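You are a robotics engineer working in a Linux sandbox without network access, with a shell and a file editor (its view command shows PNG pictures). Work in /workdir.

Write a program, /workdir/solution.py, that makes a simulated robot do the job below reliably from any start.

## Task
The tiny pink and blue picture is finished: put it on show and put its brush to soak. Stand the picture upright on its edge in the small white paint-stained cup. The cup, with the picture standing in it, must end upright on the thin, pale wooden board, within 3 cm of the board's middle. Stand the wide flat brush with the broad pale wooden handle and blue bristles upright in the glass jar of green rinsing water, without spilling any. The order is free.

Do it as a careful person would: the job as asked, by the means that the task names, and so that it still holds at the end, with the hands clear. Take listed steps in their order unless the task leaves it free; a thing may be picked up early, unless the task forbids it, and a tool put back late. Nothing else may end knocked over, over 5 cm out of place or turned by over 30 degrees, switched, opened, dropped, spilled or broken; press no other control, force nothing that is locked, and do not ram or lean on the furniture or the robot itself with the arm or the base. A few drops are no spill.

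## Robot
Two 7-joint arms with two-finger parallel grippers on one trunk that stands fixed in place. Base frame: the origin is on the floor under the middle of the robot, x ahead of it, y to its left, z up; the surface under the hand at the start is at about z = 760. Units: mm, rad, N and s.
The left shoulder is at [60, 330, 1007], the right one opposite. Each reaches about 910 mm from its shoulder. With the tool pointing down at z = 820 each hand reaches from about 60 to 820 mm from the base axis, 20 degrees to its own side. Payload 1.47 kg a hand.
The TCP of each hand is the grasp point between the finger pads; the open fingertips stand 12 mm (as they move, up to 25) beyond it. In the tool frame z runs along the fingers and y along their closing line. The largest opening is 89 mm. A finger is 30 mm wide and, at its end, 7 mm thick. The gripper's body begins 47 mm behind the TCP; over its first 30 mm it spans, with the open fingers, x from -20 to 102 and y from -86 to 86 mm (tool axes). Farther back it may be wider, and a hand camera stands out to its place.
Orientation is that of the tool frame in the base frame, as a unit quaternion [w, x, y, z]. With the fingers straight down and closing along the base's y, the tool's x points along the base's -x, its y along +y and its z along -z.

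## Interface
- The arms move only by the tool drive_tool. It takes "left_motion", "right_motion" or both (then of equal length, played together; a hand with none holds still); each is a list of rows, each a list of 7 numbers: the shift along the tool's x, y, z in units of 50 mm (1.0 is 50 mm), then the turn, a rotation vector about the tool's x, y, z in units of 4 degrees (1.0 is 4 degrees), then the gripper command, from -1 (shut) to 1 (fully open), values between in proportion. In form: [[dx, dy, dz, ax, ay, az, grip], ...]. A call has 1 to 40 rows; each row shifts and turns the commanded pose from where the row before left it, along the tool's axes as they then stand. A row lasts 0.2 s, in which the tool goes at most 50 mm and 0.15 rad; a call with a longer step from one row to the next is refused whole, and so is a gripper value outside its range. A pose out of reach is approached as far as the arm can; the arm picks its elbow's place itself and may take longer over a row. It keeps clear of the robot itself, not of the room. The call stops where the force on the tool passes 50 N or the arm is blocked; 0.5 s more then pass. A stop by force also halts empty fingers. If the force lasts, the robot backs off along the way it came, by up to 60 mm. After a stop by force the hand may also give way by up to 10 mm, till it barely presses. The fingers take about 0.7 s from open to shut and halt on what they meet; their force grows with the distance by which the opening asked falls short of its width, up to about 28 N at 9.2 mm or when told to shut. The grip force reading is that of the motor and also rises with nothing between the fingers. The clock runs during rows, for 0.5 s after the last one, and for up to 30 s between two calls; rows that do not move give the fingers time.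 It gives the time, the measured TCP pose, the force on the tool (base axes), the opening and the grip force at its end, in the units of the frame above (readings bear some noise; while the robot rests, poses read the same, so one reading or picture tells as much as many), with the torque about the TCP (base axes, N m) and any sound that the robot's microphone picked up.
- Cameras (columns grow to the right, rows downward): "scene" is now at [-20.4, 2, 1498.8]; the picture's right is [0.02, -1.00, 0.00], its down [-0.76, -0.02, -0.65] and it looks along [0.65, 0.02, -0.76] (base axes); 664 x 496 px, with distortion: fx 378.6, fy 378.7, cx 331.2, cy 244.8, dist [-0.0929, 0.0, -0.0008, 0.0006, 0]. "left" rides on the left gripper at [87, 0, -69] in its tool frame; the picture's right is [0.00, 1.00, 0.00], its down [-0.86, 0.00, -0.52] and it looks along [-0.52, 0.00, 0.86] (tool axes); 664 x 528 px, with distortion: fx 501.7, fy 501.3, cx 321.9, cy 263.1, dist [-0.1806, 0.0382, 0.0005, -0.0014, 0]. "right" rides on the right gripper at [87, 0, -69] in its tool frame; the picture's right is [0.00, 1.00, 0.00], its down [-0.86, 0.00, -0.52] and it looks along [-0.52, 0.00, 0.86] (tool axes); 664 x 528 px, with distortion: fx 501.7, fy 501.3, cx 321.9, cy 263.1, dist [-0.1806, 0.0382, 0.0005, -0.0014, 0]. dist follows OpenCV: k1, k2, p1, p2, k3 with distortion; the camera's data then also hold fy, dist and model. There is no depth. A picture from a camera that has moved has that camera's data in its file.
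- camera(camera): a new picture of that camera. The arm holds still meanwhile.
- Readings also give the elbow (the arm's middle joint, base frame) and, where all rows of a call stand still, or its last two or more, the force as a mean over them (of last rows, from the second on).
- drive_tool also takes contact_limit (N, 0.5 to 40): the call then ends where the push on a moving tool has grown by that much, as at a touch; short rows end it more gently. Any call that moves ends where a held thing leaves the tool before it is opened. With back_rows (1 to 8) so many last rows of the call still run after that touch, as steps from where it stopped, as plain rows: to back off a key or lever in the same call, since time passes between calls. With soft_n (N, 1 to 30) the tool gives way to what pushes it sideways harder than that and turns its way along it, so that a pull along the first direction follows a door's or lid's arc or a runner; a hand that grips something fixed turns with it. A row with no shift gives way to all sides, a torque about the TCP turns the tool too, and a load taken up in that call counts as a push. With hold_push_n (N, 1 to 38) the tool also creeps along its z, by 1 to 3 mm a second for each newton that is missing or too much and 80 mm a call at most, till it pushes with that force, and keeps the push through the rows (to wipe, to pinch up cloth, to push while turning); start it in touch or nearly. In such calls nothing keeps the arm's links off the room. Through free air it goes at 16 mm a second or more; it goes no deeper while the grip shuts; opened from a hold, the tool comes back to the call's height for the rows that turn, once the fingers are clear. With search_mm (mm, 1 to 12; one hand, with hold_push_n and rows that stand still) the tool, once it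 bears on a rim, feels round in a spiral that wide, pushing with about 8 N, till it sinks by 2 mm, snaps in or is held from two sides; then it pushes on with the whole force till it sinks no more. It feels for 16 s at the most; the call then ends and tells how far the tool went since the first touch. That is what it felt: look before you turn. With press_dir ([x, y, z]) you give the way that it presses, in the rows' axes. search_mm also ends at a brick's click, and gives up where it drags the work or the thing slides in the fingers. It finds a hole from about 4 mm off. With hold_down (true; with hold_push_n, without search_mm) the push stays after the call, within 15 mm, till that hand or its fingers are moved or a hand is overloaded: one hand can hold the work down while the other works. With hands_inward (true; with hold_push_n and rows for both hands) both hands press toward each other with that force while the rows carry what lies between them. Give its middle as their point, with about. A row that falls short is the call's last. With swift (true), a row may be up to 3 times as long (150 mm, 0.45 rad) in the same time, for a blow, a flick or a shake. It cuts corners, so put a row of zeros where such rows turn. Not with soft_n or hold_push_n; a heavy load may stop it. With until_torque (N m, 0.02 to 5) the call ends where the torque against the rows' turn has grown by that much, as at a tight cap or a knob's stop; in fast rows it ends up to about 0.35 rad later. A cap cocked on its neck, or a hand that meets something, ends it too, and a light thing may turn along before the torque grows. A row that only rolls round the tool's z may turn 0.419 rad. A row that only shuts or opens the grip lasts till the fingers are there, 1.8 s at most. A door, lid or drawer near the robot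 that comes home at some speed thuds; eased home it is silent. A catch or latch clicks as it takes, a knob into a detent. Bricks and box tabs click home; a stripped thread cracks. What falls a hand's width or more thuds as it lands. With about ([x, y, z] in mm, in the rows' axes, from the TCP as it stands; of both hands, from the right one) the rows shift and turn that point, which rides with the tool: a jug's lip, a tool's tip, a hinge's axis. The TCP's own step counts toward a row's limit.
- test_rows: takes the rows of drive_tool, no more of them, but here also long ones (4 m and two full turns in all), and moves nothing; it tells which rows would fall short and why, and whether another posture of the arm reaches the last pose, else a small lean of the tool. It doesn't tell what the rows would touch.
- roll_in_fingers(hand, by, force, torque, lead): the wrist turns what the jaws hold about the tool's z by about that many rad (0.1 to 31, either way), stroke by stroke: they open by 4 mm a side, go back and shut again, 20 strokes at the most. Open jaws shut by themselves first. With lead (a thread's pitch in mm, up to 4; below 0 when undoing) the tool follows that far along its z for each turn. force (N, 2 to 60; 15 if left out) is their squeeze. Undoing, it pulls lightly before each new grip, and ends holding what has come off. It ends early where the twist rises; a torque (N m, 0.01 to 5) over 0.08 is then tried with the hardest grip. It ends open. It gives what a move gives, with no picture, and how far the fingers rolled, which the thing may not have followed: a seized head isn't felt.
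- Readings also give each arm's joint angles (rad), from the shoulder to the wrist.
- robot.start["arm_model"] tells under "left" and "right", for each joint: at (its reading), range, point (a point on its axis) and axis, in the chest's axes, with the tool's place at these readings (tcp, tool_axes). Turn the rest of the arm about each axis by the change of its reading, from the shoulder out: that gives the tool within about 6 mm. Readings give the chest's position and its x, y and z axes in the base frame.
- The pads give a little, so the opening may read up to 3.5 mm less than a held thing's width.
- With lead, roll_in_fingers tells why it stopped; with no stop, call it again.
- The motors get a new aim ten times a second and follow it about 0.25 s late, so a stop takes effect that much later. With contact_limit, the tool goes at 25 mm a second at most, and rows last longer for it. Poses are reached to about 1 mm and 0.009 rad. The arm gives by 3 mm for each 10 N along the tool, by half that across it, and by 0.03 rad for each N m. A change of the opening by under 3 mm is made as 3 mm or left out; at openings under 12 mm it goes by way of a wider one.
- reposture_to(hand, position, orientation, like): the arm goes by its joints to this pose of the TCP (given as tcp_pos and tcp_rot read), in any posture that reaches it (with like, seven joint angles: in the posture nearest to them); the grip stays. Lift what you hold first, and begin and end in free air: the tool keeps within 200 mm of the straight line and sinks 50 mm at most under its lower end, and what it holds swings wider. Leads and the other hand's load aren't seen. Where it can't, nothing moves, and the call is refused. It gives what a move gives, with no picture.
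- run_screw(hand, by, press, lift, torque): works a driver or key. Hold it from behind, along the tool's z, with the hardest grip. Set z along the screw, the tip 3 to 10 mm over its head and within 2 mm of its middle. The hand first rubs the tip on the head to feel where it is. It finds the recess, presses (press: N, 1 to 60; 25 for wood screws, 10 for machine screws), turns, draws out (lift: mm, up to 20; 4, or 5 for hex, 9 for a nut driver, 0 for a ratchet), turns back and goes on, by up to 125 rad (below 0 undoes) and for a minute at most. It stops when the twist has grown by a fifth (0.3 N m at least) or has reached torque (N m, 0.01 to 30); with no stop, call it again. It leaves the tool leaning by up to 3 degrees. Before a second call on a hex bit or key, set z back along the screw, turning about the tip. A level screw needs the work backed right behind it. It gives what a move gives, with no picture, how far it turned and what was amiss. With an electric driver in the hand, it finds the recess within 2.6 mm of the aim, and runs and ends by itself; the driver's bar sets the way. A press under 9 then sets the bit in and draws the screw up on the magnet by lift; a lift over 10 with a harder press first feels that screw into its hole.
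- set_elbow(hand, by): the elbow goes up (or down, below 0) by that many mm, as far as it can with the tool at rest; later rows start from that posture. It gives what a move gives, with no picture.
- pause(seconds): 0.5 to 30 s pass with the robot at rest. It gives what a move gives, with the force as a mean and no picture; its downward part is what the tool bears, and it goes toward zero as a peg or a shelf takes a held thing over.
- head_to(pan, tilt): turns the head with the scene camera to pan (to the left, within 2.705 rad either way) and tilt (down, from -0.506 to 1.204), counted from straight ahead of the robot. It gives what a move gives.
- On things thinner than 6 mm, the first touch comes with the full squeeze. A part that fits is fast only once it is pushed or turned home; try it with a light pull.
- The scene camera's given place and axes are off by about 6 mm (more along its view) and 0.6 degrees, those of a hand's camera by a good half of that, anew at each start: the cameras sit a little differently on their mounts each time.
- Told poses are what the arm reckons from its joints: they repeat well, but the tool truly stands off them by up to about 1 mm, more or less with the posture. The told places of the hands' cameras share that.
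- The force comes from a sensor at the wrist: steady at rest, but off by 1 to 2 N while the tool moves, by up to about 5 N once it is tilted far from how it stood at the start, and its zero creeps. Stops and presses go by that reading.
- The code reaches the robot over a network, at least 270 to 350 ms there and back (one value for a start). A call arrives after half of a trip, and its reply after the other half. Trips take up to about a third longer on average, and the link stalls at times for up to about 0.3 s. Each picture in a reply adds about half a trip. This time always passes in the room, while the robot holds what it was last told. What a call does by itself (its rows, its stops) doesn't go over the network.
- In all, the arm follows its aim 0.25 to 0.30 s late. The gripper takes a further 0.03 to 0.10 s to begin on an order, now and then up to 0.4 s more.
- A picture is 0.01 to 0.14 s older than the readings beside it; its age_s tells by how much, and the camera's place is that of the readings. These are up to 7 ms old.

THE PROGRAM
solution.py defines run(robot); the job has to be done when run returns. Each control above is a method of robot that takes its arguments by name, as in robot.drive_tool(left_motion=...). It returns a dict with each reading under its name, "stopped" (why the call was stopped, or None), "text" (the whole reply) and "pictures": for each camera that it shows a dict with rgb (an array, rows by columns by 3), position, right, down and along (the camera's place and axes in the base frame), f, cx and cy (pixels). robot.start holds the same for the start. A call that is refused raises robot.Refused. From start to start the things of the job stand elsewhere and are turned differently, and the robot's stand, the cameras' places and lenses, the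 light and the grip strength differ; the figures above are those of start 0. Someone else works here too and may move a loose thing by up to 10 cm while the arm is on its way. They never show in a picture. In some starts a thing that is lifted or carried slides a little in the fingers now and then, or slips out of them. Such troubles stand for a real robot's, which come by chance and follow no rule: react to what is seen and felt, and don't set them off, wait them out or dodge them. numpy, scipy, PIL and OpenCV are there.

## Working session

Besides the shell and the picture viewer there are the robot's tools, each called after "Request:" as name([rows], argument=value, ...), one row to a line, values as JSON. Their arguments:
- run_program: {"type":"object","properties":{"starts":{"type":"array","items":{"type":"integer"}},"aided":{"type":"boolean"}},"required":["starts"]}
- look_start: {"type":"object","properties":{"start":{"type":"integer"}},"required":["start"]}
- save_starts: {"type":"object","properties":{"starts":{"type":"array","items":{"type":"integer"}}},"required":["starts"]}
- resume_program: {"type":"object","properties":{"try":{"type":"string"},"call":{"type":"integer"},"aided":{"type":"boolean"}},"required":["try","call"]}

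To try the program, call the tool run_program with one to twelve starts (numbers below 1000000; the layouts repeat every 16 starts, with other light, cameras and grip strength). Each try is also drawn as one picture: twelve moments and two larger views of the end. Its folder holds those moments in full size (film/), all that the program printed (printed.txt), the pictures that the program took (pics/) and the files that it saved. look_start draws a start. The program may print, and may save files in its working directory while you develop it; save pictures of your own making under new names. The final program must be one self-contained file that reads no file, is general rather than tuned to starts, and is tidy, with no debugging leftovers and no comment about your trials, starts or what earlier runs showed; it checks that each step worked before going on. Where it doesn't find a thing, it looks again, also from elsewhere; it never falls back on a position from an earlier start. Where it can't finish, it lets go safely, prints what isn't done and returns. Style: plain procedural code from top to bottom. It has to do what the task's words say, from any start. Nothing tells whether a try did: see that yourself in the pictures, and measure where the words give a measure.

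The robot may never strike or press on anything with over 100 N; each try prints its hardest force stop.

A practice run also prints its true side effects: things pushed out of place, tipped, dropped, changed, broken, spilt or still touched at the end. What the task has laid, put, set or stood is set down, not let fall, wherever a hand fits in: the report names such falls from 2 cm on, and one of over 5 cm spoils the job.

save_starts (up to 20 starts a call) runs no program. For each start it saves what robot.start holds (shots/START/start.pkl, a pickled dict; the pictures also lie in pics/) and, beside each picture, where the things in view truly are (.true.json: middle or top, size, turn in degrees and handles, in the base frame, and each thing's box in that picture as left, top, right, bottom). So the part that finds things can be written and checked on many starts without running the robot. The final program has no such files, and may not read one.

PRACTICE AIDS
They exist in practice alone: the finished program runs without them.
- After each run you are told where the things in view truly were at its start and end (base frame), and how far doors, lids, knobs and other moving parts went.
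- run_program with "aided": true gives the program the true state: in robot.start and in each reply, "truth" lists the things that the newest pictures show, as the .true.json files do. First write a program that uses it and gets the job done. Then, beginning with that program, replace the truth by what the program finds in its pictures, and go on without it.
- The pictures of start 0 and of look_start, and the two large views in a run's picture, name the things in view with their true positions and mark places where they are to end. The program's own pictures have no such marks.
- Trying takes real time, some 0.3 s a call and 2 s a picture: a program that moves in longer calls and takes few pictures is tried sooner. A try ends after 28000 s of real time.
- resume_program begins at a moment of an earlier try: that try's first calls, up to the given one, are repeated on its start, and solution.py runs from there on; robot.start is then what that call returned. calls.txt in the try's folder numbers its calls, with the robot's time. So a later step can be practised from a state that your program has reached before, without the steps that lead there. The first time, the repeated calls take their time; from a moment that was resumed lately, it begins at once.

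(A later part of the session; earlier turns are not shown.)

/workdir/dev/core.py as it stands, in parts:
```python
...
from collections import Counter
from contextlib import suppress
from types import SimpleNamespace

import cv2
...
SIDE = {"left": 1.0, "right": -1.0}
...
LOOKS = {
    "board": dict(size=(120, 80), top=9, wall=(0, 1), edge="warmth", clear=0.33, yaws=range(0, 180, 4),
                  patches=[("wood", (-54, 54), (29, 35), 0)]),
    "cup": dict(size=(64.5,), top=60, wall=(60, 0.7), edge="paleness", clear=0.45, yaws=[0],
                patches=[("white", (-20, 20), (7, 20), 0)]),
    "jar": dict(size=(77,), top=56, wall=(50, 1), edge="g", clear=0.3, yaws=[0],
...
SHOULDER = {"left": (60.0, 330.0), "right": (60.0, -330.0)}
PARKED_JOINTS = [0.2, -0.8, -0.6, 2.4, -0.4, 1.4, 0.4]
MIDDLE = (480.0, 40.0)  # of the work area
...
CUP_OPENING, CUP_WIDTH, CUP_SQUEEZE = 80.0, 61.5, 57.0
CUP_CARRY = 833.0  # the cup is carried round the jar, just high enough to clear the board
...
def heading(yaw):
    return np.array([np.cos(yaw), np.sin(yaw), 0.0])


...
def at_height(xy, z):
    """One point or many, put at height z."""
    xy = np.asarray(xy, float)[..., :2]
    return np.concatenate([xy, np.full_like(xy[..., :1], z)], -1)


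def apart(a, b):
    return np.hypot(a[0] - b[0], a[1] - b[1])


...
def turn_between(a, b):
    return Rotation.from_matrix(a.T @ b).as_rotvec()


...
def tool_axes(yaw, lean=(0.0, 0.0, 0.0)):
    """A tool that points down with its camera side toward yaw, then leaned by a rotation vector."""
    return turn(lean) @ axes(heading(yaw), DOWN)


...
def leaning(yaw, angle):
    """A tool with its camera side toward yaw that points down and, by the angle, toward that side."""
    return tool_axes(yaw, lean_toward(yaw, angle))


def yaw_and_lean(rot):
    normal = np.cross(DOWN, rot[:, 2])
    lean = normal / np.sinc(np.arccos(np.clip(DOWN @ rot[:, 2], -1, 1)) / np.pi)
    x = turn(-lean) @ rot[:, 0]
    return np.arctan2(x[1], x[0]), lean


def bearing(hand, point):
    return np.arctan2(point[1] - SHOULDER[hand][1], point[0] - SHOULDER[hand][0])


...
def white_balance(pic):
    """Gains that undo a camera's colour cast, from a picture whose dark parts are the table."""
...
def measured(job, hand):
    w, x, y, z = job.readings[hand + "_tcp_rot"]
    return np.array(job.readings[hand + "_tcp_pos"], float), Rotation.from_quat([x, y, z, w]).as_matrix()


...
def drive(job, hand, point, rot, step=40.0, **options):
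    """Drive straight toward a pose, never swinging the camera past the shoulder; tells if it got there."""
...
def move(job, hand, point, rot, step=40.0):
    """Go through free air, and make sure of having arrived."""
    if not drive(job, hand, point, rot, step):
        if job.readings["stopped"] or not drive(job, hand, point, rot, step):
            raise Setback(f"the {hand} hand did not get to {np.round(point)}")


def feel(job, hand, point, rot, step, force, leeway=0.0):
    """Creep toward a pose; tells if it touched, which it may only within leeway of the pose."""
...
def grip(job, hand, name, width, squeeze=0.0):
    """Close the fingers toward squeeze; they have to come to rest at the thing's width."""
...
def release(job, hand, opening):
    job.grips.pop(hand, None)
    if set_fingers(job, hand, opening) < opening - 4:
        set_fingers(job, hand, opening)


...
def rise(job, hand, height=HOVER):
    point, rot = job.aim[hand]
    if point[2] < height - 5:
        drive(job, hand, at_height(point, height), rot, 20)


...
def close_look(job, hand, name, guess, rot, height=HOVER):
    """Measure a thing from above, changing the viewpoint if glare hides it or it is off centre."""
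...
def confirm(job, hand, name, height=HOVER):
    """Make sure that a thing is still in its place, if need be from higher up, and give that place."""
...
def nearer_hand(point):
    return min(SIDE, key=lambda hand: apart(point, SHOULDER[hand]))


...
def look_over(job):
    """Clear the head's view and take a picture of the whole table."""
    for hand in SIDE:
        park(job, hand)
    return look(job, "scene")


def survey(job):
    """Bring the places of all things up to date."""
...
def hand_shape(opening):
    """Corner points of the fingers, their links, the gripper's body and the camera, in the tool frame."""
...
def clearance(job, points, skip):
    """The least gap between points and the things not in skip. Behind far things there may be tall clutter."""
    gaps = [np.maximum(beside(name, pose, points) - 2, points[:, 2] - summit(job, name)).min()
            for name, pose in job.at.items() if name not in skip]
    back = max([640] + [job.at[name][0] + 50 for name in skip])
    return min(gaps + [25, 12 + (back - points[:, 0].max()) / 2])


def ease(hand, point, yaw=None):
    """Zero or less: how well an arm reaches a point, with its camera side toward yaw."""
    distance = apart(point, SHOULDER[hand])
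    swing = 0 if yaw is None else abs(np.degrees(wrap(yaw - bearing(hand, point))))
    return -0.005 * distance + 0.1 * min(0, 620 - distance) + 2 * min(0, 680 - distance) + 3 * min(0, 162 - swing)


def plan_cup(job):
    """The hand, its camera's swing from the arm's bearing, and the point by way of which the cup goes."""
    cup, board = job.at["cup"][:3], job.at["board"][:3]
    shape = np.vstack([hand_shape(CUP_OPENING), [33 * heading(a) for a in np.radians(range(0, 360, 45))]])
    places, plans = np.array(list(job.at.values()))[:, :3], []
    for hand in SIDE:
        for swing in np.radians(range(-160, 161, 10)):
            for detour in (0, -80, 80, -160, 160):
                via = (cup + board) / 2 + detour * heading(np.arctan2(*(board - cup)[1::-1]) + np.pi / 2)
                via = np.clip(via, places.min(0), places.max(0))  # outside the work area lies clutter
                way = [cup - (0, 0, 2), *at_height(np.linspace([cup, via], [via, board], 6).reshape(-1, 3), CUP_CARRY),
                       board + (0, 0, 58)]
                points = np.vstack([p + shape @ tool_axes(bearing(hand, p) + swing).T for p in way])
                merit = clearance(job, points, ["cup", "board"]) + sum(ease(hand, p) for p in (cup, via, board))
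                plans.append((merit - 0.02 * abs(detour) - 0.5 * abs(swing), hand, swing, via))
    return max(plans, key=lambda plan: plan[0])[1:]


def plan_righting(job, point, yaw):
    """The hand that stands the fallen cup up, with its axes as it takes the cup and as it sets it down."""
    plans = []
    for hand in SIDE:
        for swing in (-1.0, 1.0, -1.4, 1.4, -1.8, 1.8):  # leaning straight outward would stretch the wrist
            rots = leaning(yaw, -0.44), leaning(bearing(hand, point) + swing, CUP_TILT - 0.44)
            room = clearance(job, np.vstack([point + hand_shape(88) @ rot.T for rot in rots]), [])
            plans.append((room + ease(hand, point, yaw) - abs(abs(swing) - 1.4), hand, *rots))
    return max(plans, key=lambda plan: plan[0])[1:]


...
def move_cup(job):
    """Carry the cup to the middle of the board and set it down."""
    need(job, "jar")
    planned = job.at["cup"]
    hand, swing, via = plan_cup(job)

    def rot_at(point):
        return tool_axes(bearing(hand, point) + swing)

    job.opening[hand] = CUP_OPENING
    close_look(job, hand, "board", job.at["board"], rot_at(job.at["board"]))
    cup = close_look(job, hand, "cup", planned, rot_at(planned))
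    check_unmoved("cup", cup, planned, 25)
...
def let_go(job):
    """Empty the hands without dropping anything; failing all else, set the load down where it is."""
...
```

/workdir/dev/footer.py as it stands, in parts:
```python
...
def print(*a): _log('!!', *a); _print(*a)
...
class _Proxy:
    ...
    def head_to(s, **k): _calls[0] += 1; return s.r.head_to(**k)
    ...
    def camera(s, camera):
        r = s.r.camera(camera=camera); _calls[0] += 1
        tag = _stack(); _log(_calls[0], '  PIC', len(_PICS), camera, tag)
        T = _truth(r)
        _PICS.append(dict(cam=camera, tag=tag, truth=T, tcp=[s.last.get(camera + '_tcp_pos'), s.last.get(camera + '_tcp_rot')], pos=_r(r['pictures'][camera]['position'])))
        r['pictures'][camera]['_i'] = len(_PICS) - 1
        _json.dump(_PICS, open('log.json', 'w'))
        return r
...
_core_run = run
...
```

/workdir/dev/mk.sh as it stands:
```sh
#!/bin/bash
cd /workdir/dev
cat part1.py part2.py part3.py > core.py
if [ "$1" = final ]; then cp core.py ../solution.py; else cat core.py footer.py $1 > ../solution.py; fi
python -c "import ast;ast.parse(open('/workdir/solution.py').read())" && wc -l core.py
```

Request:
run_program(starts=[2005,2006], aided=true)

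```text
start 2005: the program ran to its end; ended at 407 s after 183 calls; force stops 0; side effects: none; picture: runs/035_start2005/film.png
truly, at the start (base frame, mm): acrylic picture tile middle [414.0, -27.0, 762.0], turned 155.0 degrees; white mixing cup middle [642.0, -74.0, 790.0], turned -51.0 degrees; birch plaque middle [530.0, 46.0, 764.0], turned 78.0 degrees; flat wash brush middle [409.0, -158.0, 763.0], turned -9.0 degrees; rinsing jar middle [666.0, 200.0, 812.0], turned -167.0 degrees; frosted mixing slab middle [420.0, 330.0, 763.0], turned -95.0 degrees; paint palette middle [414.0, -271.0, 765.0], turned -86.0 degrees; crumpled paper wad middle [547.0, -276.0, 780.0], turned -90.0 degrees; green round brush middle [413.0, -338.0, 763.0], turned 4.0 degrees; sponge middle [570.0, 380.0, 776.0]; black detail brush middle [355.0, -351.0, 762.0], turned 8.0 degrees; green yarn loop middle [585.0, -204.0, 765.0]; silver shader brush middle [376.0, -357.0, 764.0], turned 12.0 degrees; slate blue brush middle [402.0, -360.0, 763.0], turned 14.0 degrees; black rigger brush middle [404.0, -367.0, 769.0], turned 19.0 degrees
truly, at the end (base frame, mm): acrylic picture tile middle [531.0, 47.0, 808.0], turned 59.0 degrees; white mixing cup middle [530.0, 47.0, 799.0], turned -42.0 degrees; birch plaque middle [530.0, 46.0, 764.0], turned 78.0 degrees; flat wash brush middle [643.0, 204.0, 838.0], turned -12.0 degrees; rinsing jar middle [666.0, 200.0, 812.0], turned -167.0 degrees; unfinished landscape painting middle [405.0, -575.0, 766.0], turned -93.0 degrees; blue flat brush middle [395.0, -390.0, 771.0], turned 24.0 degrees; cream liner brush middle [424.0, -399.0, 764.0], turned 32.0 degrees; birch spotter brush middle [417.0, -385.0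, 765.0], turned 26.0 degrees; black long brush middle [388.0, -374.0, 763.0], turned 19.0 degrees; amber round brush middle [405.0, -382.0, 764.0], turned 26.0 degrees; black rigger brush middle [404.0, -367.0, 769.0], turned 19.0 degrees; grey mixing plate middle [445.0, -435.0, 760.0], turned -90.0 degrees; silver shader brush middle [376.0, -357.0, 764.0], turned 12.0 degrees; black detail brush middle [355.0, -351.0, 762.0], turned 8.0 degrees; slate blue brush middle [402.0, -360.0, 763.0], turned 14.0 degrees
truly, parts that move: water mister trigger turns from 0 (shut) to 20 (open) degrees: -0 at the start, -0 to -0 on the way, -0 at the end
Setback: the cup is not where it was seen
Setback: the tile has slipped in the right hand
Done: the picture stands in the cup on the board, and the brush in the jar.

start 2006: the program ran to its end; ended at 334 s after 145 calls; force stops 0; side effects: none; picture: runs/035_start2006/film.png
truly, at the start (base frame, mm): acrylic picture tile middle [313.0, 19.0, 762.0], turned 153.0 degrees; white mixing cup middle [432.0, -78.0, 790.0], turned -9.0 degrees; birch plaque middle [415.0, 143.0, 764.0], turned 164.0 degrees; flat wash brush middle [296.0, -99.0, 763.0], turned 160.0 degrees; rinsing jar middle [554.0, 111.0, 812.0], turned -67.0 degrees; frosted mixing slab middle [320.0, 330.0, 763.0], turned -95.0 degrees; water mister trigger middle [700.0, 221.0, 940.0], turned to -0.0 degrees (shut 0.0, open 20.0); sponge middle [470.0, 380.0, 776.0]; slate bottle cap middle [612.0, -234.0, 857.0], turned -110.0 degrees; crumpled paper wad middle [447.0, -276.0, 780.0], turned -90.0 degrees; green yarn loop middle [485.0, -204.0, 765.0]; paint palette middle [314.0, -271.0, 765.0], turned -86.0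 degrees; rust bottle cap middle [662.0, -189.0, 857.0], turned -170.0 degrees; navy bottle cap middle [625.0, -301.0, 857.0], turned -50.0 degrees; slate paint bottle middle [612.0, -234.0, 821.0], turned -110.0 degrees; water mister middle [700.0, 190.0, 872.0], turned -90.0 degrees
truly, at the end (base frame, mm): acrylic picture tile middle [417.0, 143.0, 808.0], turned 62.0 degrees; white mixing cup middle [417.0, 142.0, 799.0], turned 11.0 degrees; birch plaque middle [415.0, 143.0, 764.0], turned 164.0 degrees; flat wash brush middle [532.0, 119.0, 838.0], turned -24.0 degrees; rinsing jar middle [554.0, 111.0, 812.0], turned -67.0 degrees; unfinished landscape painting middle [305.0, -575.0, 766.0], turned -93.0 degrees; grey mixing plate middle [345.0, -435.0, 760.0], turned -90.0 degrees; cream liner brush middle [324.0, -399.0, 764.0], turned 32.0 degrees; yellow yarn scrap middle [420.0, -452.0, 776.0]; blue flat brush middle [295.0, -390.0, 771.0], turned 24.0 degrees; birch spotter brush middle [317.0, -385.0, 765.0], turned 26.0 degrees; red lead box middle [422.0, -459.0, 767.0], turned -143.0 degrees; amber round brush middle [305.0, -382.0, 764.0], turned 26.0 degrees; black rigger brush middle [304.0, -367.0, 769.0], turned 19.0 degrees; black long brush middle [288.0, -374.0, 763.0], turned 19.0 degrees; green yarn ball middle [473.0, -482.0, 783.0]
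truly, parts that move: water mister trigger turns from 0 (shut) to 20 (open) degrees: -0 at the start, -0 to -0 on the way, -0 at the end
Done: the picture stands in the cup on the board, and the brush in the jar.
```

```bash
cd /workdir/dev; ./mk.sh final; cmp ../solution.py old/v33/solution.py && echo same; grep -n -B32 -A32 "not where it was seen" ../runs/035_start2005/log.txt | cut -c1-170
```

```text
959 core.py
same
51-      find tile score 0.48 [414.6, -27.2, 763.9, 102] err [0.6, -0.2, -0.1] 
52-      sfind jar score 0.88 [655.3, 202.1, 817.0, 0] err [-10.7, 2.1, 1.0] next 0.18
53-32 84.0 survey/locate/close_look/park R [299.4, -519.7, 1019.3] w 88.8 0.2 F [0.0, 0.2, 0.0] q7 0.347 E [-97.0, -362.0, 1258.0]  
54-33 88.2 survey/locate/close_look L [678.0, 195.8, 1020.1] w 88.8 0.1 F [0.4, -0.1, -0.6] q7 -0.12 E [258.0, 254.0, 1216.0]  
55-34   PIC 11 left survey/locate/close_look
56-      find jar score 0.71 [667.1, 201.0, 816.0, 0] err [1.1, 1.0, 0.0] next 0.21
57-      plan_cup () ('right', np.float64(2.792526803190927), array([588.39868164, -12.06466756, 794.24800147]))
58-35 93.3 move_cup/close_look/park L [301.3, 519.0, 1020.7] w 88.8 0.1 F [0.1, -0.1, -0.1] q7 0.447 E [-106.0, 393.0, 1246.0]  
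59-36 100.2 move_cup/close_look R [509.5, 39.3, 953.0] w 80.0 0.0 F [0.2, -0.4, 0.2] q7 -2.904 E [161.0, -198.0, 1254.0]  
60-37   PIC 12 right move_cup/close_look
61-      find board score 1.00 [530.2, 46.1, 768.8, 78] err [0.2, 0.1, -0.2] next 0.11
62-38 103.3 move_cup/close_look R [618.8, -71.3, 954.1] w 80.0 0.0 F [0.0, 0.2, 0.0] q7 -2.946 E [214.0, -204.0, 1228.0]  
63-39   PIC 13 right move_cup/close_look
64-      find cup score 0.82 [642.3, -73.8, 820.1, 0] err [0.3, 0.2, 0.1] 
65-40 105.3 move_cup/move R [642.0, -73.5, 899.7] w 80.0 0.1 F [0.3, 0.1, -0.3] q7 -2.983 E [236.0, -192.0, 1203.0]  
66-41 108.5 move_cup/feel R [642.4, -73.4, 843.1] w 80.0 0.0 F [0.0, 0.5, 0.0] q7 -2.997 E [245.0, -186.0, 1190.0]  
67-42   PIC 14 right move_cup/confirm
68-      truth cup [553.0, -86.0, 790.0] tilt 0 yaw -54.0
69-      find cup score 0.10 [554.8, -85.3, 820.0, 0] err [1.8, 0.7, -0.0] 
70-43 111.2 move_cup/confirm/close_look/rise R [642.1, -73.4, 955.3] w 80.0 0.1 F [-0.1, 0.3, 0.1] q7 -2.957 E [234.0, -201.0, 1211.0]  
71-44 113.2 move_cup/confirm/close_look R [617.7, -75.6, 954.7] w 80.0 0.1 F [0.0, 0.1, 0.3] q7 -2.944 E [214.0, -207.0, 1230.0]  
72-45   PIC 15 right move_cup/confirm/close_look
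73-      find cup score 0.28 [554.3, -85.7, 820.0, 0] err [1.3, 0.3, -0.0] next 0.10
74-46 115.0 move_cup/confirm/close_look R [632.7, -22.9, 954.3] w 80.0 0.1 F [0.3, 0.3, -0.4] q7 -2.878 E [236.0, -184.0, 1198.0]  
75-47   PIC 16 right move_cup/confirm/close_look
76-      find cup score 0.00 None  
77-48 117.8 move_cup/confirm/close_look R [645.8, -128.8, 954.7] w 80.0 0.0 F [0.1, 0.0, -0.1] q7 -3.056 E [227.0, -217.0, 1226.0]  
78-49   PIC 17 right move_cup/confirm/close_look
79-      find cup score 0.00 None  
80-50 119.6 move_cup/confirm/close_look R [659.1, -78.1, 954.1] w 80.0 0.1 F [0.3, -0.2, -0.4] q7 -2.971 E [251.0, -202.0, 1195.0]  
81-51   PIC 18 right move_cup/confirm/close_look
82-      find cup score 0.14 [678.0, -160.6, 819.9, 0] err [125.0, -74.6, -0.1] 
83:!! Setback: the cup is not where it was seen
84-52 126.6 survey/look_over/park R [299.8, -519.8, 1019.9] w 80.0 0.2 F [-0.3, -0.3, 0.1] q7 0.422 E [-106.0, -387.0, 1248.0]  
85-53   PIC 19 scene survey/look_over
86-      sfind board score 1.00 [524.3, 50.0, 768.5, 79] err [-5.7, 4.0, -0.5] next 0.12
87-      sfind cup score 0.00 None  
88-54 131.9 survey/locate/close_look R [654.3, -68.8, 1018.5] w 80.0 0.0 F [0.0, 0.1, 0.2] q7 -0.075 E [264.0, -222.0, 1195.0]  
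89-55   PIC 20 right survey/locate/close_look
90-      find cup score 0.92 [553.8, -86.0, 820.3, 0] err [0.8, -0.0, 0.3] next 0.11
91-56 133.9 survey/locate/close_look R [575.5, -136.3, 1019.3] w 80.0 0.0 F [0.1, 0.0, -0.2] q7 -0.122 E [169.0, -268.0, 1277.0]  
92-57   PIC 21 right survey/locate/close_look
93-      find cup score 0.81 [552.8, -86.7, 820.1, 0] err [-0.2, -0.7, 0.1] 
94-      sfind brush score 1.00 [405.8, -154.1, 763.6, 351] err [-3.2, 3.9, -2.4] 
95-      sfind tile score 0.93 [409.9, -23.5, 764.2, 103] err [-4.1, 3.5, 0.2] 
96-      sfind jar score 0.73 [657.0, 202.1, 815.8, 0] err [-9.0, 2.1, -0.2] 
97-      plan_cup () ('right', np.float64(2.0943951023931953), array([541.53305694, -20.28653185, 794.44011702]))
98-58 139.1 move_cup/close_look R [507.1, 54.9, 954.3] w 80.0 0.1 F [0.0, 0.1, 0.4] q7 -2.054 E [189.0, -223.0, 1253.0]  
99-59   PIC 22 right move_cup/close_look
100-      find board score 1.00 [530.3, 45.8, 768.7, 78] err [0.3, -0.2, -0.3] next 0.19
101-60 141.4 move_cup/close_look R [531.5, -72.1, 954.8] w 80.0 0.0 F [0.1, 0.1, 0.2] q7 -2.063 E [163.0, -271.0, 1280.0]  
102-61   PIC 23 right move_cup/close_look
103-      find cup score 0.73 [553.6, -86.6, 820.0, 0] err [0.6, -0.6, 0.0] next 0.11
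104-62 143.3 move_cup/move R [554.1, -87.4, 899.9] w 80.0 0.1 F [-0.3, -0.1, -0.1] q7 -2.11 E [189.0, -263.0, 1267.0]  
105-63 146.8 move_cup/feel R [554.3, -87.7, 843.1] w 80.0 0.2 F [0.0, -0.2, 0.2] q7 -2.128 E [204.0, -250.0, 1255.0]  
106-64   PIC 24 right move_cup/confirm
107-      find cup score 0.57 [554.4, -85.8, 820.5, 0] err [1.4, 0.2, 0.5] 
108-65 149.6 move_cup/feel R [554.5, -86.3, 818.3] w 80.0 0.1 F [0.3, 0.2, 0.3] q7 -2.119 E [214.0, -245.0, 1247.0]  
109-66 151.8 move_cup/grip/set_fingers R [554.4, -86.0, 818.9] w 62.0 11.0 F [-0.2, 0.2, 2.6] q7 -2.117 E [214.0, -245.0, 1247.0]  
110-67 153.0 move_cup/move R [553.9, -85.5, 832.5] w 61.6 10.6 F [0.0, 0.0, -0.1] q7 -2.122 E [209.0, -248.0, 1252.0]  
111-68 154.9 move_cup/move R [541.9, -20.7, 832.7] w 61.6 11.1 F [0.0, -0.1, 0.0] q7 -2.098 E [214.0, -229.0, 1241.0]  
112-69 156.9 move_cup/move R [529.9, 46.5, 832.7] w 61.6 10.8 F [0.2, 0.2, 0.0] q7 -2.07 E [222.0, -205.0, 1223.0]  
113-70   PIC 25 right move_cup/confirm
114-      truth cup [529.0, 47.0, 804.0] tilt 0 yaw -42.0
115-      find board score 0.28 [531.8, 45.5, 768.7, 78] err [1.8, -0.5, -0.3] 
```

```bash
cd /workdir/dev; cat x_resume.py; cat > x_probe.py <<'E'

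def _probe(robot):
    job = SimpleNamespace(robot=robot, readings=robot.start, opening=dict.fromkeys(SIDE, 80.0), grips={})
    job.aim = {hand: measured(job, hand) for hand in SIDE}
    h = 'right'; p, rot = job.aim[h]
    _print('at', p, job.readings[h + '_joint angles'])
    for k in range(2):
        ok = drive(job, h, at_height(p, 818), rot, 4, contact_limit=3)
        _print(ok, job.readings['stopped'], job.readings[h + '_tcp_pos'], job.readings[h + '_contact_force'], job.readings[h + '_torque'], job.readings[h + '_joint angles'])
        _print(job.readings['text'][:300])
    now, rot = measured(job, h); out = heading(bearing(h, now)); yaw = yaw_and_lean(rot)[0]
    for lean in (0, -0.2):
        for z in (818, 900, 955):
            res = []
            for d in (690, 700, 710, 720, 730, 740, 750, 760):
                q = at_height(np.array(SHOULDER[h]) + d * out[:2], z); r2 = leaning(yaw, lean)
                row = [*(rot.T @ (q - now) / 50), *(np.degrees(turn_between(rot, r2)) / 4), 0.8]
                r = robot.test_rows(right_motion=[row]); res.append((d, r['text'][:60]))
            _print(lean, z, [(d, t[:28]) for d, t in res])
run = _probe
E
./mk.sh x_probe.py
```

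```text
_wb = white_balance
def _resumed(robot):
    class _R:
        Refused = robot.Refused
        def __getattr__(s, k): return getattr(robot, k)
    r = _R(); st = dict(robot.start); st['pictures'] = {}
    for c in ('scene', 'left', 'right'): st['pictures'][c] = robot.camera(camera=c)['pictures'][c]
    r.start = st
    _run(r)
run = _resumed
959 core.py
```

Request:
resume_program(try="034_start2005", call=56)

```text
start 2005: the program ran to its end; ended at 156 s after 50 calls; force stops 0; side effects: none; picture: runs/036_start2005/film.png
truly, at the start (base frame, mm): acrylic picture tile middle [414.0, -27.0, 762.0], turned 155.0 degrees; white mixing cup middle [642.0, -74.0, 790.0], turned -51.0 degrees; birch plaque middle [530.0, 46.0, 764.0], turned 78.0 degrees; flat wash brush middle [409.0, -158.0, 763.0], turned -9.0 degrees; rinsing jar middle [666.0, 200.0, 812.0], turned -167.0 degrees; frosted mixing slab middle [420.0, 330.0, 763.0], turned -95.0 degrees; paint palette middle [414.0, -271.0, 765.0], turned -86.0 degrees; crumpled paper wad middle [547.0, -276.0, 780.0], turned -90.0 degrees; green round brush middle [413.0, -338.0, 763.0], turned 4.0 degrees; sponge middle [570.0, 380.0, 776.0]; black detail brush middle [355.0, -351.0, 762.0], turned 8.0 degrees; green yarn loop middle [585.0, -204.0, 765.0]; silver shader brush middle [376.0, -357.0, 764.0], turned 12.0 degrees; slate blue brush middle [402.0, -360.0, 763.0], turned 14.0 degrees; black rigger brush middle [404.0, -367.0, 769.0], turned 19.0 degrees
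truly, at the end (base frame, mm): acrylic picture tile middle [414.0, -27.0, 762.0], turned 155.0 degrees; white mixing cup middle [699.0, -37.0, 790.0], turned -53.0 degrees; birch plaque middle [530.0, 46.0, 764.0], turned 78.0 degrees; flat wash brush middle [409.0, -158.0, 763.0], turned -9.0 degrees; rinsing jar middle [666.0, 200.0, 812.0], turned -167.0 degrees; purple flat brush middle [778.0, -37.0, 838.0], turned -167.0 degrees; blue brush pot middle [810.0, -30.0, 805.0], turned -90.0 degrees; red flat brush middle [824.0, -59.0, 838.0], turned -64.0 degrees; yellow pointed brush middle [824.0, -1.0, 838.0], turned 64.0 degrees; rust paint bottle middle [762.0, -190.0, 821.0], turned -170.0 degrees; rust bottle cap middle [762.0, -190.0, 857.0], turned -170.0 degrees; slate paint bottle middle [712.0, -234.0, 821.0], turned -110.0 degrees; slate bottle cap middle [712.0, -234.0, 857.0], turned -110.0 degrees; green yarn loop middle [585.0, -204.0, 765.0]; paint turntable middle [759.0, -256.0, 778.0], turned to -0.0 degrees (shut 0.0, open 360.0); grey crochet hook middle [614.0, -253.0, 763.0], turned 101.0 degrees
truly, parts that move: water mister trigger turns from 0 (shut) to 20 (open) degrees: -0 at the start, -0 to -0 on the way, -0 at the end; paint turntable turns from 0 (shut) to 360 (open) degrees: -0 at the start, -0 to -0 on the way, -0 at the end
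 [-0.03, 0.0, -0.01] [0.689, 1.114, -0.592, 0.864, 0.545, 1.288, -2.986]
clock: 139.4
left_tcp_pos: [300.8, 519.5, 1020.2]
left_tcp_rot: [-0.001, 0.945, 0.326, 0.002]
left_contact_force: [0.3, 0.2, -0.4]
left_torque: [-0.02, 0.04, -0.01]
left_width: 88.8
left_grip_force: 0.2
left_joint angles: [0.192, -0.784, -0.63, 2.402, -0.436, 1.428, 0.445]
left_elbow: [-108.0, 394.1
True None [699.1, -38.4, 817.5] [-0.1, 0.0, 0.3] [0.0, -0.02, 0.0] [0.689, 1.112, -0.592, 0.871, 0.546, 1.285, -2.988]
clock: 140.4
left_tcp_pos: [300.8, 519.4, 1020.2]
left_tcp_rot: [-0.001, 0.945, 0.326, 0.002]
left_contact_force: [0.1, 0.3, -0.3]
left_torque: [-0.04, 0.02, -0.01]
left_width: 88.8
left_grip_force: 0.1
left_joint angles: [0.192, -0.784, -0.63, 2.402, -0.436, 1.428, 0.445]
left_elbow: [-108.0, 394.1
0 818 [(690, 'every row is in reach'), (700, 'every row is in reach'), (710, 'every row is in reach'), (720, 'every row is in reach'), (730, 'right hand would fall short:'), (740, 'right hand would fall short:'), (750, 'right hand would fall short:'), (760, 'right hand would fall short:')]
0 900 [(690, 'every row is in reach'), (700, 'every row is in reach'), (710, 'every row is in reach'), (720, 'right hand would fall short:'), (730, 'right hand would fall short:'), (740, 'right hand would fall short:'), (750, 'right hand would fall short:'), (760, 'right hand would fall short:')]
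0 955 [(690, 'every row is in reach'), (700, 'right hand would fall short:'), (710, 'right hand would fall short:'), (720, 'right hand would fall short:'), (730, 'right hand would fall short:'), (740, 'right hand would fall short:'), (750, 'right hand would fall short:'), (760, 'right hand would fall short:')]
-0.2 818 [(690, 'every row is in reach'), (700, 'every row is in reach'), (710, 'every row is in reach'), (720, 'every row is in reach'), (730, 'every row is in reach'), (740, 'every row is in reach'), (750, 'every row is in reach'), (760, 'every row is in reach')]
-0.2 900 [(690, 'every row is in reach'), (700, 'every row is in reach'), (710, 'every row is in reach'), (720, 'every row is in reach'), (730, 'every row is in reach'), (740, 'every row is in reach'), (750, 'every row is in reach'), (760, 'every row is in reach')]
-0.2 955 [(690, 'every row is in reach'), (700, 'every row is in reach'), (710, 'every row is in reach'), (720, 'every row is in reach'), (730, 'every row is in reach'), (740, 'every row is in reach'), (750, 'every row is in reach'), (760, 'right hand would fall short:')]
```

```bash
cd /workdir/dev; ./mk.sh final; head -3 ../runs/036_start2005/printed.txt | cut -c1-400; python - <<'E'
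from common import *
import cv2,glob
fs=sorted(glob.glob('../runs/036_start2005/film/*'))
print(fs)
E
```

```text
959 core.py
at [698.7 -38.  843.3] [0.684, 1.091, -0.607, 0.833, 0.543, 1.342, -2.981]
True None [698.8, -37.2, 818.6] [0.0, 0.2, -0.1] [-0.03, 0.0, -0.01] [0.689, 1.114, -0.592, 0.864, 0.545, 1.288, -2.986]
clock: 139.4
['../runs/036_start2005/film/00_0s.png', '../runs/036_start2005/film/01_16s.png', '../runs/036_start2005/film/02_30s.png', '../runs/036_start2005/film/03_46s.png', '../runs/036_start2005/film/04_62s.png', '../runs/036_start2005/film/05_74s.png', '../runs/036_start2005/film/06_83s.png', '../runs/036_start2005/film/07_99s.png', '../runs/036_start2005/film/08_111s.png', '../runs/036_start2005/film/09_129s.png', '../runs/036_start2005/film/10_144s.png', '../runs/036_start2005/film/11_156s.png']
```

View /workdir/runs/036_start2005/film.png

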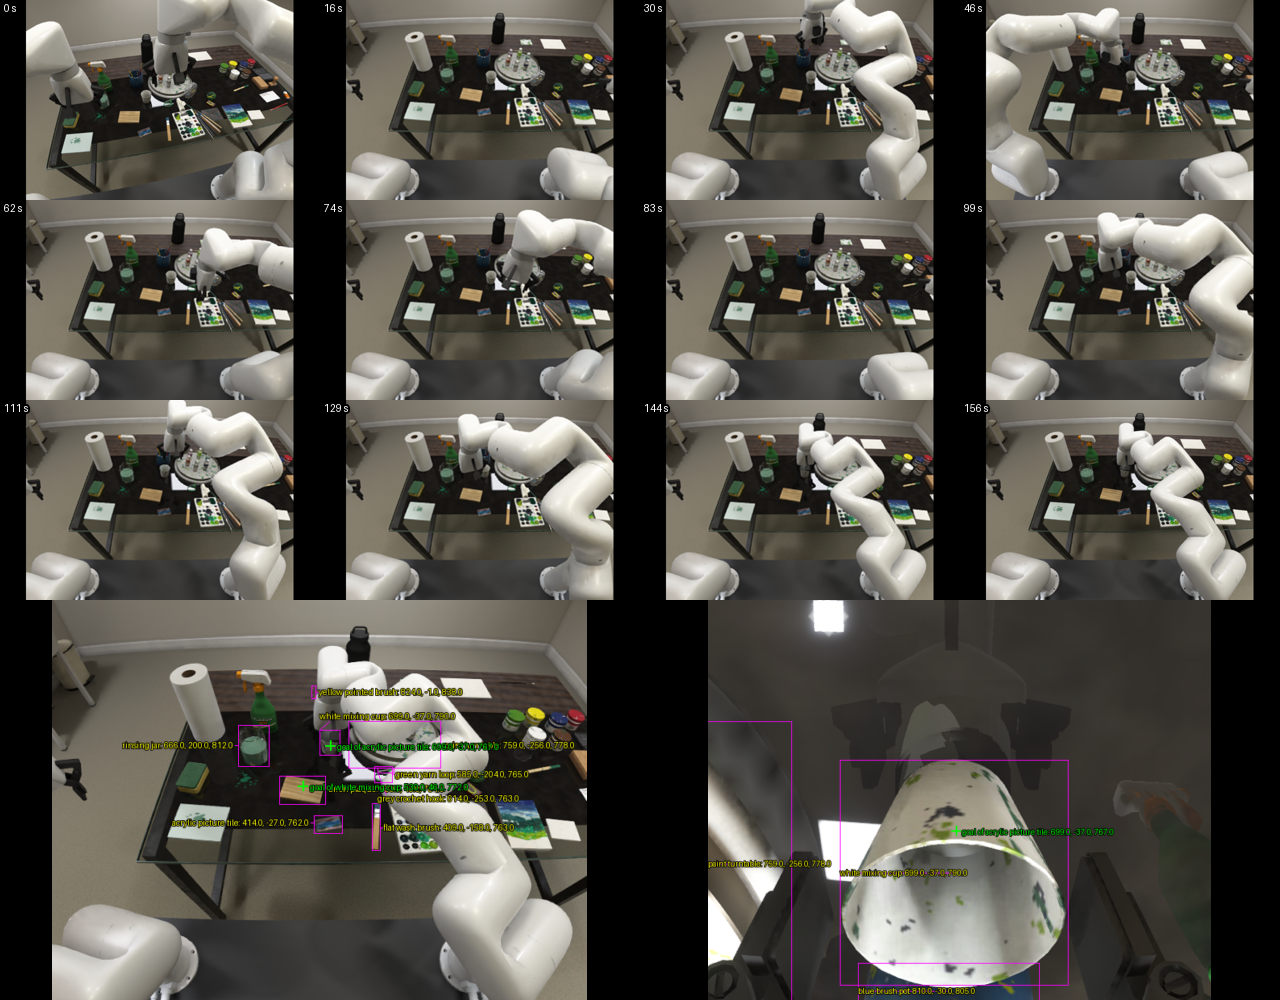

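```bash
cd /workdir; cat > solution.py <<'E'
def run(robot):
    s = robot.start
    print(s.get('stopped'), s['right_tcp_pos'], s['right_contact_force'], s['right_torque'], s['right_joint angles'])
    r = robot.camera(camera='right')
E
```

```text
(no output)
```

Request:
resume_program(try="034_start2005", call=58)

```text
start 2005: the program ran to its end; ended at 141 s after 1 calls; force stops 0; side effects: none; picture: runs/037_start2005/film.png
truly, at the start (base frame, mm): acrylic picture tile middle [414.0, -27.0, 762.0], turned 155.0 degrees; white mixing cup middle [642.0, -74.0, 790.0], turned -51.0 degrees; birch plaque middle [530.0, 46.0, 764.0], turned 78.0 degrees; flat wash brush middle [409.0, -158.0, 763.0], turned -9.0 degrees; rinsing jar middle [666.0, 200.0, 812.0], turned -167.0 degrees; frosted mixing slab middle [420.0, 330.0, 763.0], turned -95.0 degrees; paint palette middle [414.0, -271.0, 765.0], turned -86.0 degrees; crumpled paper wad middle [547.0, -276.0, 780.0], turned -90.0 degrees; green round brush middle [413.0, -338.0, 763.0], turned 4.0 degrees; sponge middle [570.0, 380.0, 776.0]; black detail brush middle [355.0, -351.0, 762.0], turned 8.0 degrees; green yarn loop middle [585.0, -204.0, 765.0]; silver shader brush middle [376.0, -357.0, 764.0], turned 12.0 degrees; slate blue brush middle [402.0, -360.0, 763.0], turned 14.0 degrees; black rigger brush middle [404.0, -367.0, 769.0], turned 19.0 degrees
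truly, at the end (base frame, mm): acrylic picture tile middle [414.0, -27.0, 762.0], turned 155.0 degrees; white mixing cup middle [699.0, -37.0, 790.0], turned -53.0 degrees; birch plaque middle [530.0, 46.0, 764.0], turned 78.0 degrees; flat wash brush middle [409.0, -158.0, 763.0], turned -9.0 degrees; rinsing jar middle [666.0, 200.0, 812.0], turned -167.0 degrees; blue brush pot middle [810.0, -30.0, 805.0], turned -90.0 degrees; green yarn loop middle [585.0, -204.0, 765.0]; paint turntable middle [759.0, -256.0, 778.0], turned to -0.0 degrees (shut 0.0, open 360.0); water mister middle [800.0, 190.0, 872.0], turned -90.0 degrees; grey crochet hook middle [614.0, -253.0, 763.0], turned 101.0 degrees; navy paint bottle middle [725.0, -301.0, 821.0], turned -50.0 degrees; water mister trigger middle [800.0, 220.0, 940.0], turned to -0.0 degrees (shut 0.0, open 20.0); frosted mixing slab middle [420.0, 330.0, 763.0], turned -95.0 degrees; paint palette middle [414.0, -271.0, 765.0], turned -86.0 degrees; sponge middle [570.0, 380.0, 776.0]; black water flask middle [1080.0, -150.0, 859.0], turned -90.0 degrees
truly, parts that move: paint turntable turns from 0 (shut) to 360 (open) degrees: -0 at the start, -0 to -0 on the way, -0 at the end; water mister trigger turns from 0 (shut) to 20 (open) degrees: -0 at the start, -0 to -0 on the way, -0 at the end
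stopped in row 2 (right hand): the force on the tool changed by as much as was asked; the commanded pose now lies on the row's line, as far along as the tool got [700.7, -37.3, 824.6] [-0.2, 0.3, -0.9] [-0.05, -0.02, -0.01] [0.677, 1.114, -0.585, 0.838, 0.539, 1.307, -2.985]
```

```bash
cd /workdir/dev; ./mk.sh final
```

```text
959 core.py
```

```bash
cd /workdir/dev; python - <<'E'
s=open('part2.py').read()
old=s[s.index("def plan_cup(job):"):s.index("def plan_righting")]
new='''def plan_cup(job):
    """The hand, its camera's swing from the arm's bearing, its lean, and the point by way of which the cup goes."""
    cup, board = job.at["cup"][:3], job.at["board"][:3]
    shape = np.vstack([hand_shape(CUP_OPENING), [33 * heading(a) for a in np.radians(range(0, 360, 45))]])
    places, plans = np.array(list(job.at.values()))[:, :3], []
    for hand, swing, detour in product(SIDE, np.radians(range(-160, 161, 10)), (0, -80, 80, -160, 160)):
        far = apart(cup, SHOULDER[hand]) > 680
        lean = far * np.copysign(0.2, np.cos(swing))  # a hand that leans outward reaches farther
        via = (cup + board) / 2 + detour * heading(np.arctan2(*(board - cup)[1::-1]) + np.pi / 2)
        via = np.clip(via, places.min(0), places.max(0))  # outside the work area lies clutter
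        carry = at_height(np.linspace([cup, via], [via, board], 6).reshape(-1, 3), CUP_CARRY)
        points = np.vstack([p + shape @ leaning(bearing(hand, p) + swing, lean).T
                            for p in (cup - (0, 0, 2), *carry, board + (0, 0, 58))])
        reach = sum(ease(hand, p - WRIST * lean * heading(bearing(hand, p) + swing)) for p in (cup, via, board))
        merit = clearance(job, points, ["cup", "board"]) + reach - 0.02 * abs(detour) - 0.5 * abs(swing) - 15 * far
        plans.append((merit, hand, swing, lean, via))
    return max(plans, key=lambda plan: plan[0])[1:]


'''
open('part2.py','w').write(s.replace(old,new))
s=open('part1.py').read()
s=s.replace("from contextlib import suppress\n","from contextlib import suppress\nfrom itertools import product\n")
s=s.replace('PARKED_JOINTS =','WRIST = 250.0  # how far the wrist is behind the TCP\nPARKED_JOINTS =',1)
open('part1.py','w').write(s)
s=open('part3.py').read()
s=s.replace("hand, swing, via = plan_cup(job)","hand, swing, lean, via = plan_cup(job)").replace("return tool_axes(bearing(hand, point) + swing)\n","return leaning(bearing(hand, point) + swing, lean)\n")
open('part3.py','w').write(s)
E
git diff --no-index old/v33/part3.py part3.py | grep '^[+-]'
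cat > x_farcup.py <<'E'

def _farcup(robot):
    px = _Proxy(robot)
    job = SimpleNamespace(robot=px, readings=px.start, opening=dict.fromkeys(SIDE, 88.0), camera_shift={}, grips={}, load=None, at={}, stood=set(), tries=Counter(), setbacks=Counter(), misses=Counter())
    job.gains = {camera: white_balance(pic) for camera, pic in px.start["pictures"].items()}
    job.aim = {hand: measured(job, hand) for hand in SIDE}
    px.head_to(pan=0.0, tilt=0.95)
    survey(job)
    c0 = job.at['cup']
    goal = min([((637, 50), (735, 55)), ((631, -64), (718, -20)), ((642, -74), (722, -10))], key=lambda g: apart(g[0], c0))[1]
    for k in range(4):
        try:
            hand = nearer_hand(goal); sw = -2.79 * SIDE[hand]
            R = lambda p: leaning(bearing(hand, p) + sw, -0.2)
            job.opening[hand] = 80
            cup = close_look(job, hand, 'cup', job.at['cup'], R(job.at['cup'])); rot = R(cup)
            move(job, hand, at_height(cup, 900), rot); feel(job, hand, at_height(cup, 844), rot, 5, 3); cup = confirm(job, hand, 'cup')
            feel(job, hand, at_height(cup, 818), rot, 5, 3); grip(job, hand, 'cup', CUP_WIDTH, CUP_SQUEEZE)
            move(job, hand, at_height(cup, 830), rot); move(job, hand, at_height(goal, 830), R(goal), 15)
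            feel(job, hand, at_height(goal, 812), R(goal), 1.5, 2.5, 25); release(job, hand, 80); rise(job, hand)
            break
        except Setback as e:
            print('harness setback', e); let_go(job); survey(job)
    look_over(job)
    print('---- far cup placed')
    px.start = dict(job.readings, pictures=robot.start['pictures'])
    _core_run(px)
run = _farcup
E
./mk.sh x_farcup.py; awk 'length>120' core.py
cat > cmp_plan.py <<'E'
import sys,glob,json,importlib.util,numpy as np
from types import SimpleNamespace
def load(p):
    sp=importlib.util.spec_from_file_location('m',p); m=importlib.util.module_from_spec(sp); sp.loader.exec_module(m); return m
A,B=load('old/v33/solution.py'),load('core.py')
N={'tile':'acrylic picture tile','cup':'white mixing cup','board':'birch plaque','brush':'flat wash brush','jar':'rinsing jar'}
for s in range(16):
    T={}
    for f in glob.glob(f'../shots/{s}/pics/*.true.json')+glob.glob(f'../shots/{s}/*.true.json'):
        j=json.load(open(f)); j=j if isinstance(j,list) else j.get('things',j)
        for t in j:
            for k,n in N.items():
                if t['name']==n: T[k]=np.array([*t['centre'][:2],760+A.LOOKS[k]['top'],np.radians(t['yaw'])])
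    job=SimpleNamespace(at=T,stood=set())
    try: a=A.plan_cup(job); b=B.plan_cup(job); print(s,len(T),a[0],round(a[1],2),a[2].round()[:2],'|',b[0],round(b[1],2),b[2],b[3].round()[:2])
    except Exception as e: print(s,'ERR',repr(e))
E
python cmp_plan.py
```

```text
962 core.py
0 5 left -1.57 [468. 114.] | left -1.57 0.0 [468. 114.]
1 5 left -1.4 [343. 139.] | left -1.4 0.0 [343. 139.]
2 5 left 0.17 [438. 112.] | left 0.17 0.0 [438. 112.]
3 5 left -2.62 [537.  24.] | left -2.62 -0.0 [537.  24.]
4 5 right 2.62 [574.  28.] | right 2.62 -0.0 [574.  28.]
5 5 right 2.79 [586. -14.] | right 2.79 -0.0 [586. -14.]
6 5 left 0.87 [424.  32.] | left 0.87 0.0 [424.  32.]
7 5 right 2.09 [388. -45.] | right 2.09 -0.0 [388. -45.]
8 5 left 0.0 [411.  11.] | left 0.0 0.0 [411.  11.]
9 5 left -1.05 [418.  98.] | left -1.05 0.0 [418.  98.]
10 5 left 0.0 [316. 120.] | left 0.0 0.0 [316. 120.]
11 5 right 2.09 [510. -94.] | right 2.09 -0.0 [510. -94.]
12 5 left -2.79 [493. 166.] | left -2.79 -0.0 [493. 166.]
13 5 left 0.0 [451. 169.] | left 0.0 0.0 [451. 169.]
14 5 left 1.05 [418.  26.] | left 1.05 0.0 [418.  26.]
15 5 left -0.17 [457.  50.] | left -0.17 0.0 [457.  50.]bash: git: command not found
```

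Request:
run_program(starts=[163,164,165], aided=true)

```text
start 163: the program ran to its end; ended at 5575 s after 2993 calls; force stops 0; side effects: none; picture: runs/038_start163/film.png
truly, at the start (base frame, mm): acrylic picture tile middle [541.0, 18.0, 762.0], turned 90.0 degrees; white mixing cup middle [637.0, 50.0, 790.0], turned -63.0 degrees; birch plaque middle [437.0, -1.0, 764.0], turned 97.0 degrees; flat wash brush middle [489.0, -99.0, 763.0], turned 171.0 degrees; rinsing jar middle [535.0, 265.0, 812.0], turned 8.0 degrees; frosted mixing slab middle [370.0, 330.0, 763.0], turned -95.0 degrees
truly, at the end (base frame, mm): acrylic picture tile middle [541.0, 18.0, 762.0], turned 90.0 degrees; white mixing cup middle [738.0, 55.0, 790.0], turned -55.0 degrees; birch plaque middle [437.0, -1.0, 764.0], turned 97.0 degrees; flat wash brush middle [511.0, 269.0, 838.0], turned -9.0 degrees; rinsing jar middle [535.0, 265.0, 812.0], turned 8.0 degrees; unfinished landscape painting middle [355.0, -575.0, 766.0], turned -93.0 degrees; cream liner brush middle [374.0, -399.0, 764.0], turned 32.0 degrees; blue flat brush middle [345.0, -390.0, 771.0], turned 24.0 degrees; grey mixing plate middle [395.0, -435.0, 760.0], turned -90.0 degrees; birch spotter brush middle [367.0, -385.0, 765.0], turned 26.0 degrees; amber round brush middle [355.0, -382.0, 764.0], turned 26.0 degrees; black rigger brush middle [354.0, -367.0, 769.0], turned 19.0 degrees; black long brush middle [338.0, -374.0, 763.0], turned 19.0 degrees; silver shader brush middle [326.0, -357.0, 764.0], turned 12.0 degrees; yellow yarn scrap middle [470.0, -452.0, 776.0]; slate blue brush middle [352.0, -360.0, 763.0], turned 14.0 degrees
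truly, parts that move: water mister trigger turns from 0 (shut) to 20 (open) degrees: -0 at the start, -0 to -0 on the way, -0 at the end; paint turntable turns from 0 (shut) to 360 (open) degrees: -0 at the start, -0 to -0 on the way, -0 at the end
---- far cup placed
Setback: the cup is nowhere to be seen
Setback: the cup is nowhere to be seen
Setback: the cup is nowhere to be seen
Setback: the cup is nowhere to be seen
Setback: the cup is nowhere to be seen
Setback: the cup is nowhere to be seen
Setback: the cup is nowhere to be seen
Setback: the cup is nowhere to be seen
Setback: the cup is nowhere to be seen
Setback: the cup is nowhere to be seen
Setback: the cup is nowhere to be seen
Setback: the cup is nowhere to be seen
Setback: the cup is nowhere to be seen
Setback: the cup is nowhere to be seen
Setback: the cup is nowhere to be seen
Setback: the cup is nowhere to be seen
Setback: the cup is nowhere to be seen
Setback: the cup is nowhere to be seen
Setback: the cup is nowhere to be seen
Setback: the cup is nowhere to be seen
Setback: the brush is not where it was seen
Not done: the cup does not stand on the board.
Not done: the tile does not stand in the cup.

start 164: the program ran to its end; ended at 4952 s after 2651 calls; force stops 0; side effects: none; picture: runs/038_start164/film.png
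truly, at the start (base frame, mm): acrylic picture tile middle [353.0, 96.0, 762.0], turned -124.0 degrees; white mixing cup middle [631.0, -64.0, 790.0], turned 97.0 degrees; birch plaque middle [517.0, 120.0, 764.0], turned -54.0 degrees; flat wash brush middle [361.0, -115.0, 763.0], turned 141.0 degrees; rinsing jar middle [500.0, -65.0, 812.0], turned -75.0 degrees; paint palette middle [414.0, -271.0, 765.0], turned -86.0 degrees; frosted mixing slab middle [420.0, 330.0, 763.0], turned -95.0 degrees
truly, at the end (base frame, mm): acrylic picture tile middle [353.0, 96.0, 762.0], turned -124.0 degrees; white mixing cup middle [717.0, -20.0, 790.0], turned 97.0 degrees; birch plaque middle [517.0, 120.0, 764.0], turned -54.0 degrees; flat wash brush middle [485.0, -48.0, 838.0], turned -30.0 degrees; rinsing jar middle [500.0, -65.0, 812.0], turned -75.0 degrees; unfinished landscape painting middle [405.0, -575.0, 766.0], turned -93.0 degrees; blue flat brush middle [395.0, -390.0, 771.0], turned 24.0 degrees; cream liner brush middle [424.0, -399.0, 764.0], turned 32.0 degrees; birch spotter brush middle [417.0, -385.0, 765.0], turned 26.0 degrees; black long brush middle [388.0, -374.0, 763.0], turned 19.0 degrees; amber round brush middle [405.0, -382.0, 764.0], turned 26.0 degrees; black rigger brush middle [404.0, -367.0, 769.0], turned 19.0 degrees; grey mixing plate middle [445.0, -435.0, 760.0], turned -90.0 degrees; silver shader brush middle [376.0, -357.0, 764.0], turned 12.0 degrees; black detail brush middle [355.0, -351.0, 762.0], turned 8.0 degrees; slate blue brush middle [402.0, -360.0, 763.0], turned 14.0 degrees
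truly, parts that move: water mister trigger turns from 0 (shut) to 20 (open) degrees: -0 at the start, -0 to -0 on the way, -0 at the end; paint turntable turns from 0 (shut) to 360 (open) degrees: -0 at the start, -0 to -0 on the way, -0 at the end
harness setback the cup has been moved
---- far cup placed
Setback: the cup is nowhere to be seen
Setback: the cup is nowhere to be seen
Setback: the cup is nowhere to be seen
Setback: the cup is nowhere to be seen
Setback: the cup is nowhere to be seen
Setback: the cup is nowhere to be seen
Setback: the cup is nowhere to be seen
Setback: the cup is nowhere to be seen
Setback: the cup is nowhere to be seen
Setback: the cup is nowhere to be seen
Setback: the cup is nowhere to be seen
Setback: the cup is nowhere to be seen
Setback: the cup is nowhere to be seen
Setback: the cup is nowhere to be seen
Setback: the cup is nowhere to be seen
Setback: the cup is nowhere to be seen
Setback: the cup is nowhere to be seen
Setback: the cup is nowhere to be seen
Setback: the cup is nowhere to be seen
Setback: the cup is nowhere to be seen
Not done: the cup does not stand on the board.
Not done: the tile does not stand in the cup.

start 165: the program ran to its end; ended at 4504 s after 2564 calls; force stops 0; side effects: none; picture: runs/038_start165/film.png
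truly, at the start (base frame, mm): acrylic picture tile middle [414.0, -27.0, 762.0], turned 155.0 degrees; white mixing cup middle [642.0, -74.0, 790.0], turned -51.0 degrees; birch plaque middle [530.0, 46.0, 764.0], turned 78.0 degrees; flat wash brush middle [409.0, -158.0, 763.0], turned -9.0 degrees; rinsing jar middle [666.0, 200.0, 812.0], turned -167.0 degrees; paint palette middle [414.0, -271.0, 765.0], turned -86.0 degrees
truly, at the end (base frame, mm): acrylic picture tile middle [414.0, -27.0, 762.0], turned 155.0 degrees; white mixing cup middle [722.0, -11.0, 790.0], turned -55.0 degrees; birch plaque middle [530.0, 46.0, 764.0], turned 78.0 degrees; flat wash brush middle [644.0, 207.0, 838.0], turned -6.0 degrees; rinsing jar middle [666.0, 200.0, 812.0], turned -167.0 degrees; unfinished landscape painting middle [405.0, -575.0, 766.0], turned -93.0 degrees; blue flat brush middle [395.0, -390.0, 771.0], turned 24.0 degrees; cream liner brush middle [424.0, -399.0, 764.0], turned 32.0 degrees; birch spotter brush middle [417.0, -385.0, 765.0], turned 26.0 degrees; black long brush middle [388.0, -374.0, 763.0], turned 19.0 degrees; amber round brush middle [405.0, -382.0, 764.0], turned 26.0 degrees; black rigger brush middle [404.0, -367.0, 769.0], turned 19.0 degrees; grey mixing plate middle [445.0, -435.0, 760.0], turned -90.0 degrees; silver shader brush middle [376.0, -357.0, 764.0], turned 12.0 degrees; black detail brush middle [355.0, -351.0, 762.0], turned 8.0 degrees; slate blue brush middle [402.0, -360.0, 763.0], turned 14.0 degrees
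truly, parts that move: water mister trigger turns from 0 (shut) to 20 (open) degrees: -0 at the start, -0 to -0 on the way, -0 at the end; paint turntable turns from 0 (shut) to 360 (open) degrees: -0 at the start, -0 to -0 on the way, -0 at the end
harness setback the cup has been moved
---- far cup placed
Setback: the cup is nowhere to be seen
Setback: the cup is nowhere to be seen
Setback: the cup is nowhere to be seen
Setback: the cup is nowhere to be seen
Setback: the cup is nowhere to be seen
Setback: the cup is nowhere to be seen
Setback: the cup is nowhere to be seen
Setback: the cup is nowhere to be seen
Setback: the cup is nowhere to be seen
Setback: the cup is nowhere to be seen
Setback: the cup is nowhere to be seen
Setback: the cup is nowhere to be seen
Setback: the cup is nowhere to be seen
Setback: the cup is nowhere to be seen
Setback: the cup is nowhere to be seen
Setback: the cup is nowhere to be seen
Setback: the cup is nowhere to be seen
Setback: the cup is nowhere to be seen
Setback: the cup is nowhere to be seen
Setback: the cup is nowhere to be seen
Not done: the cup does not stand on the board.
Not done: the tile does not stand in the cup.
```

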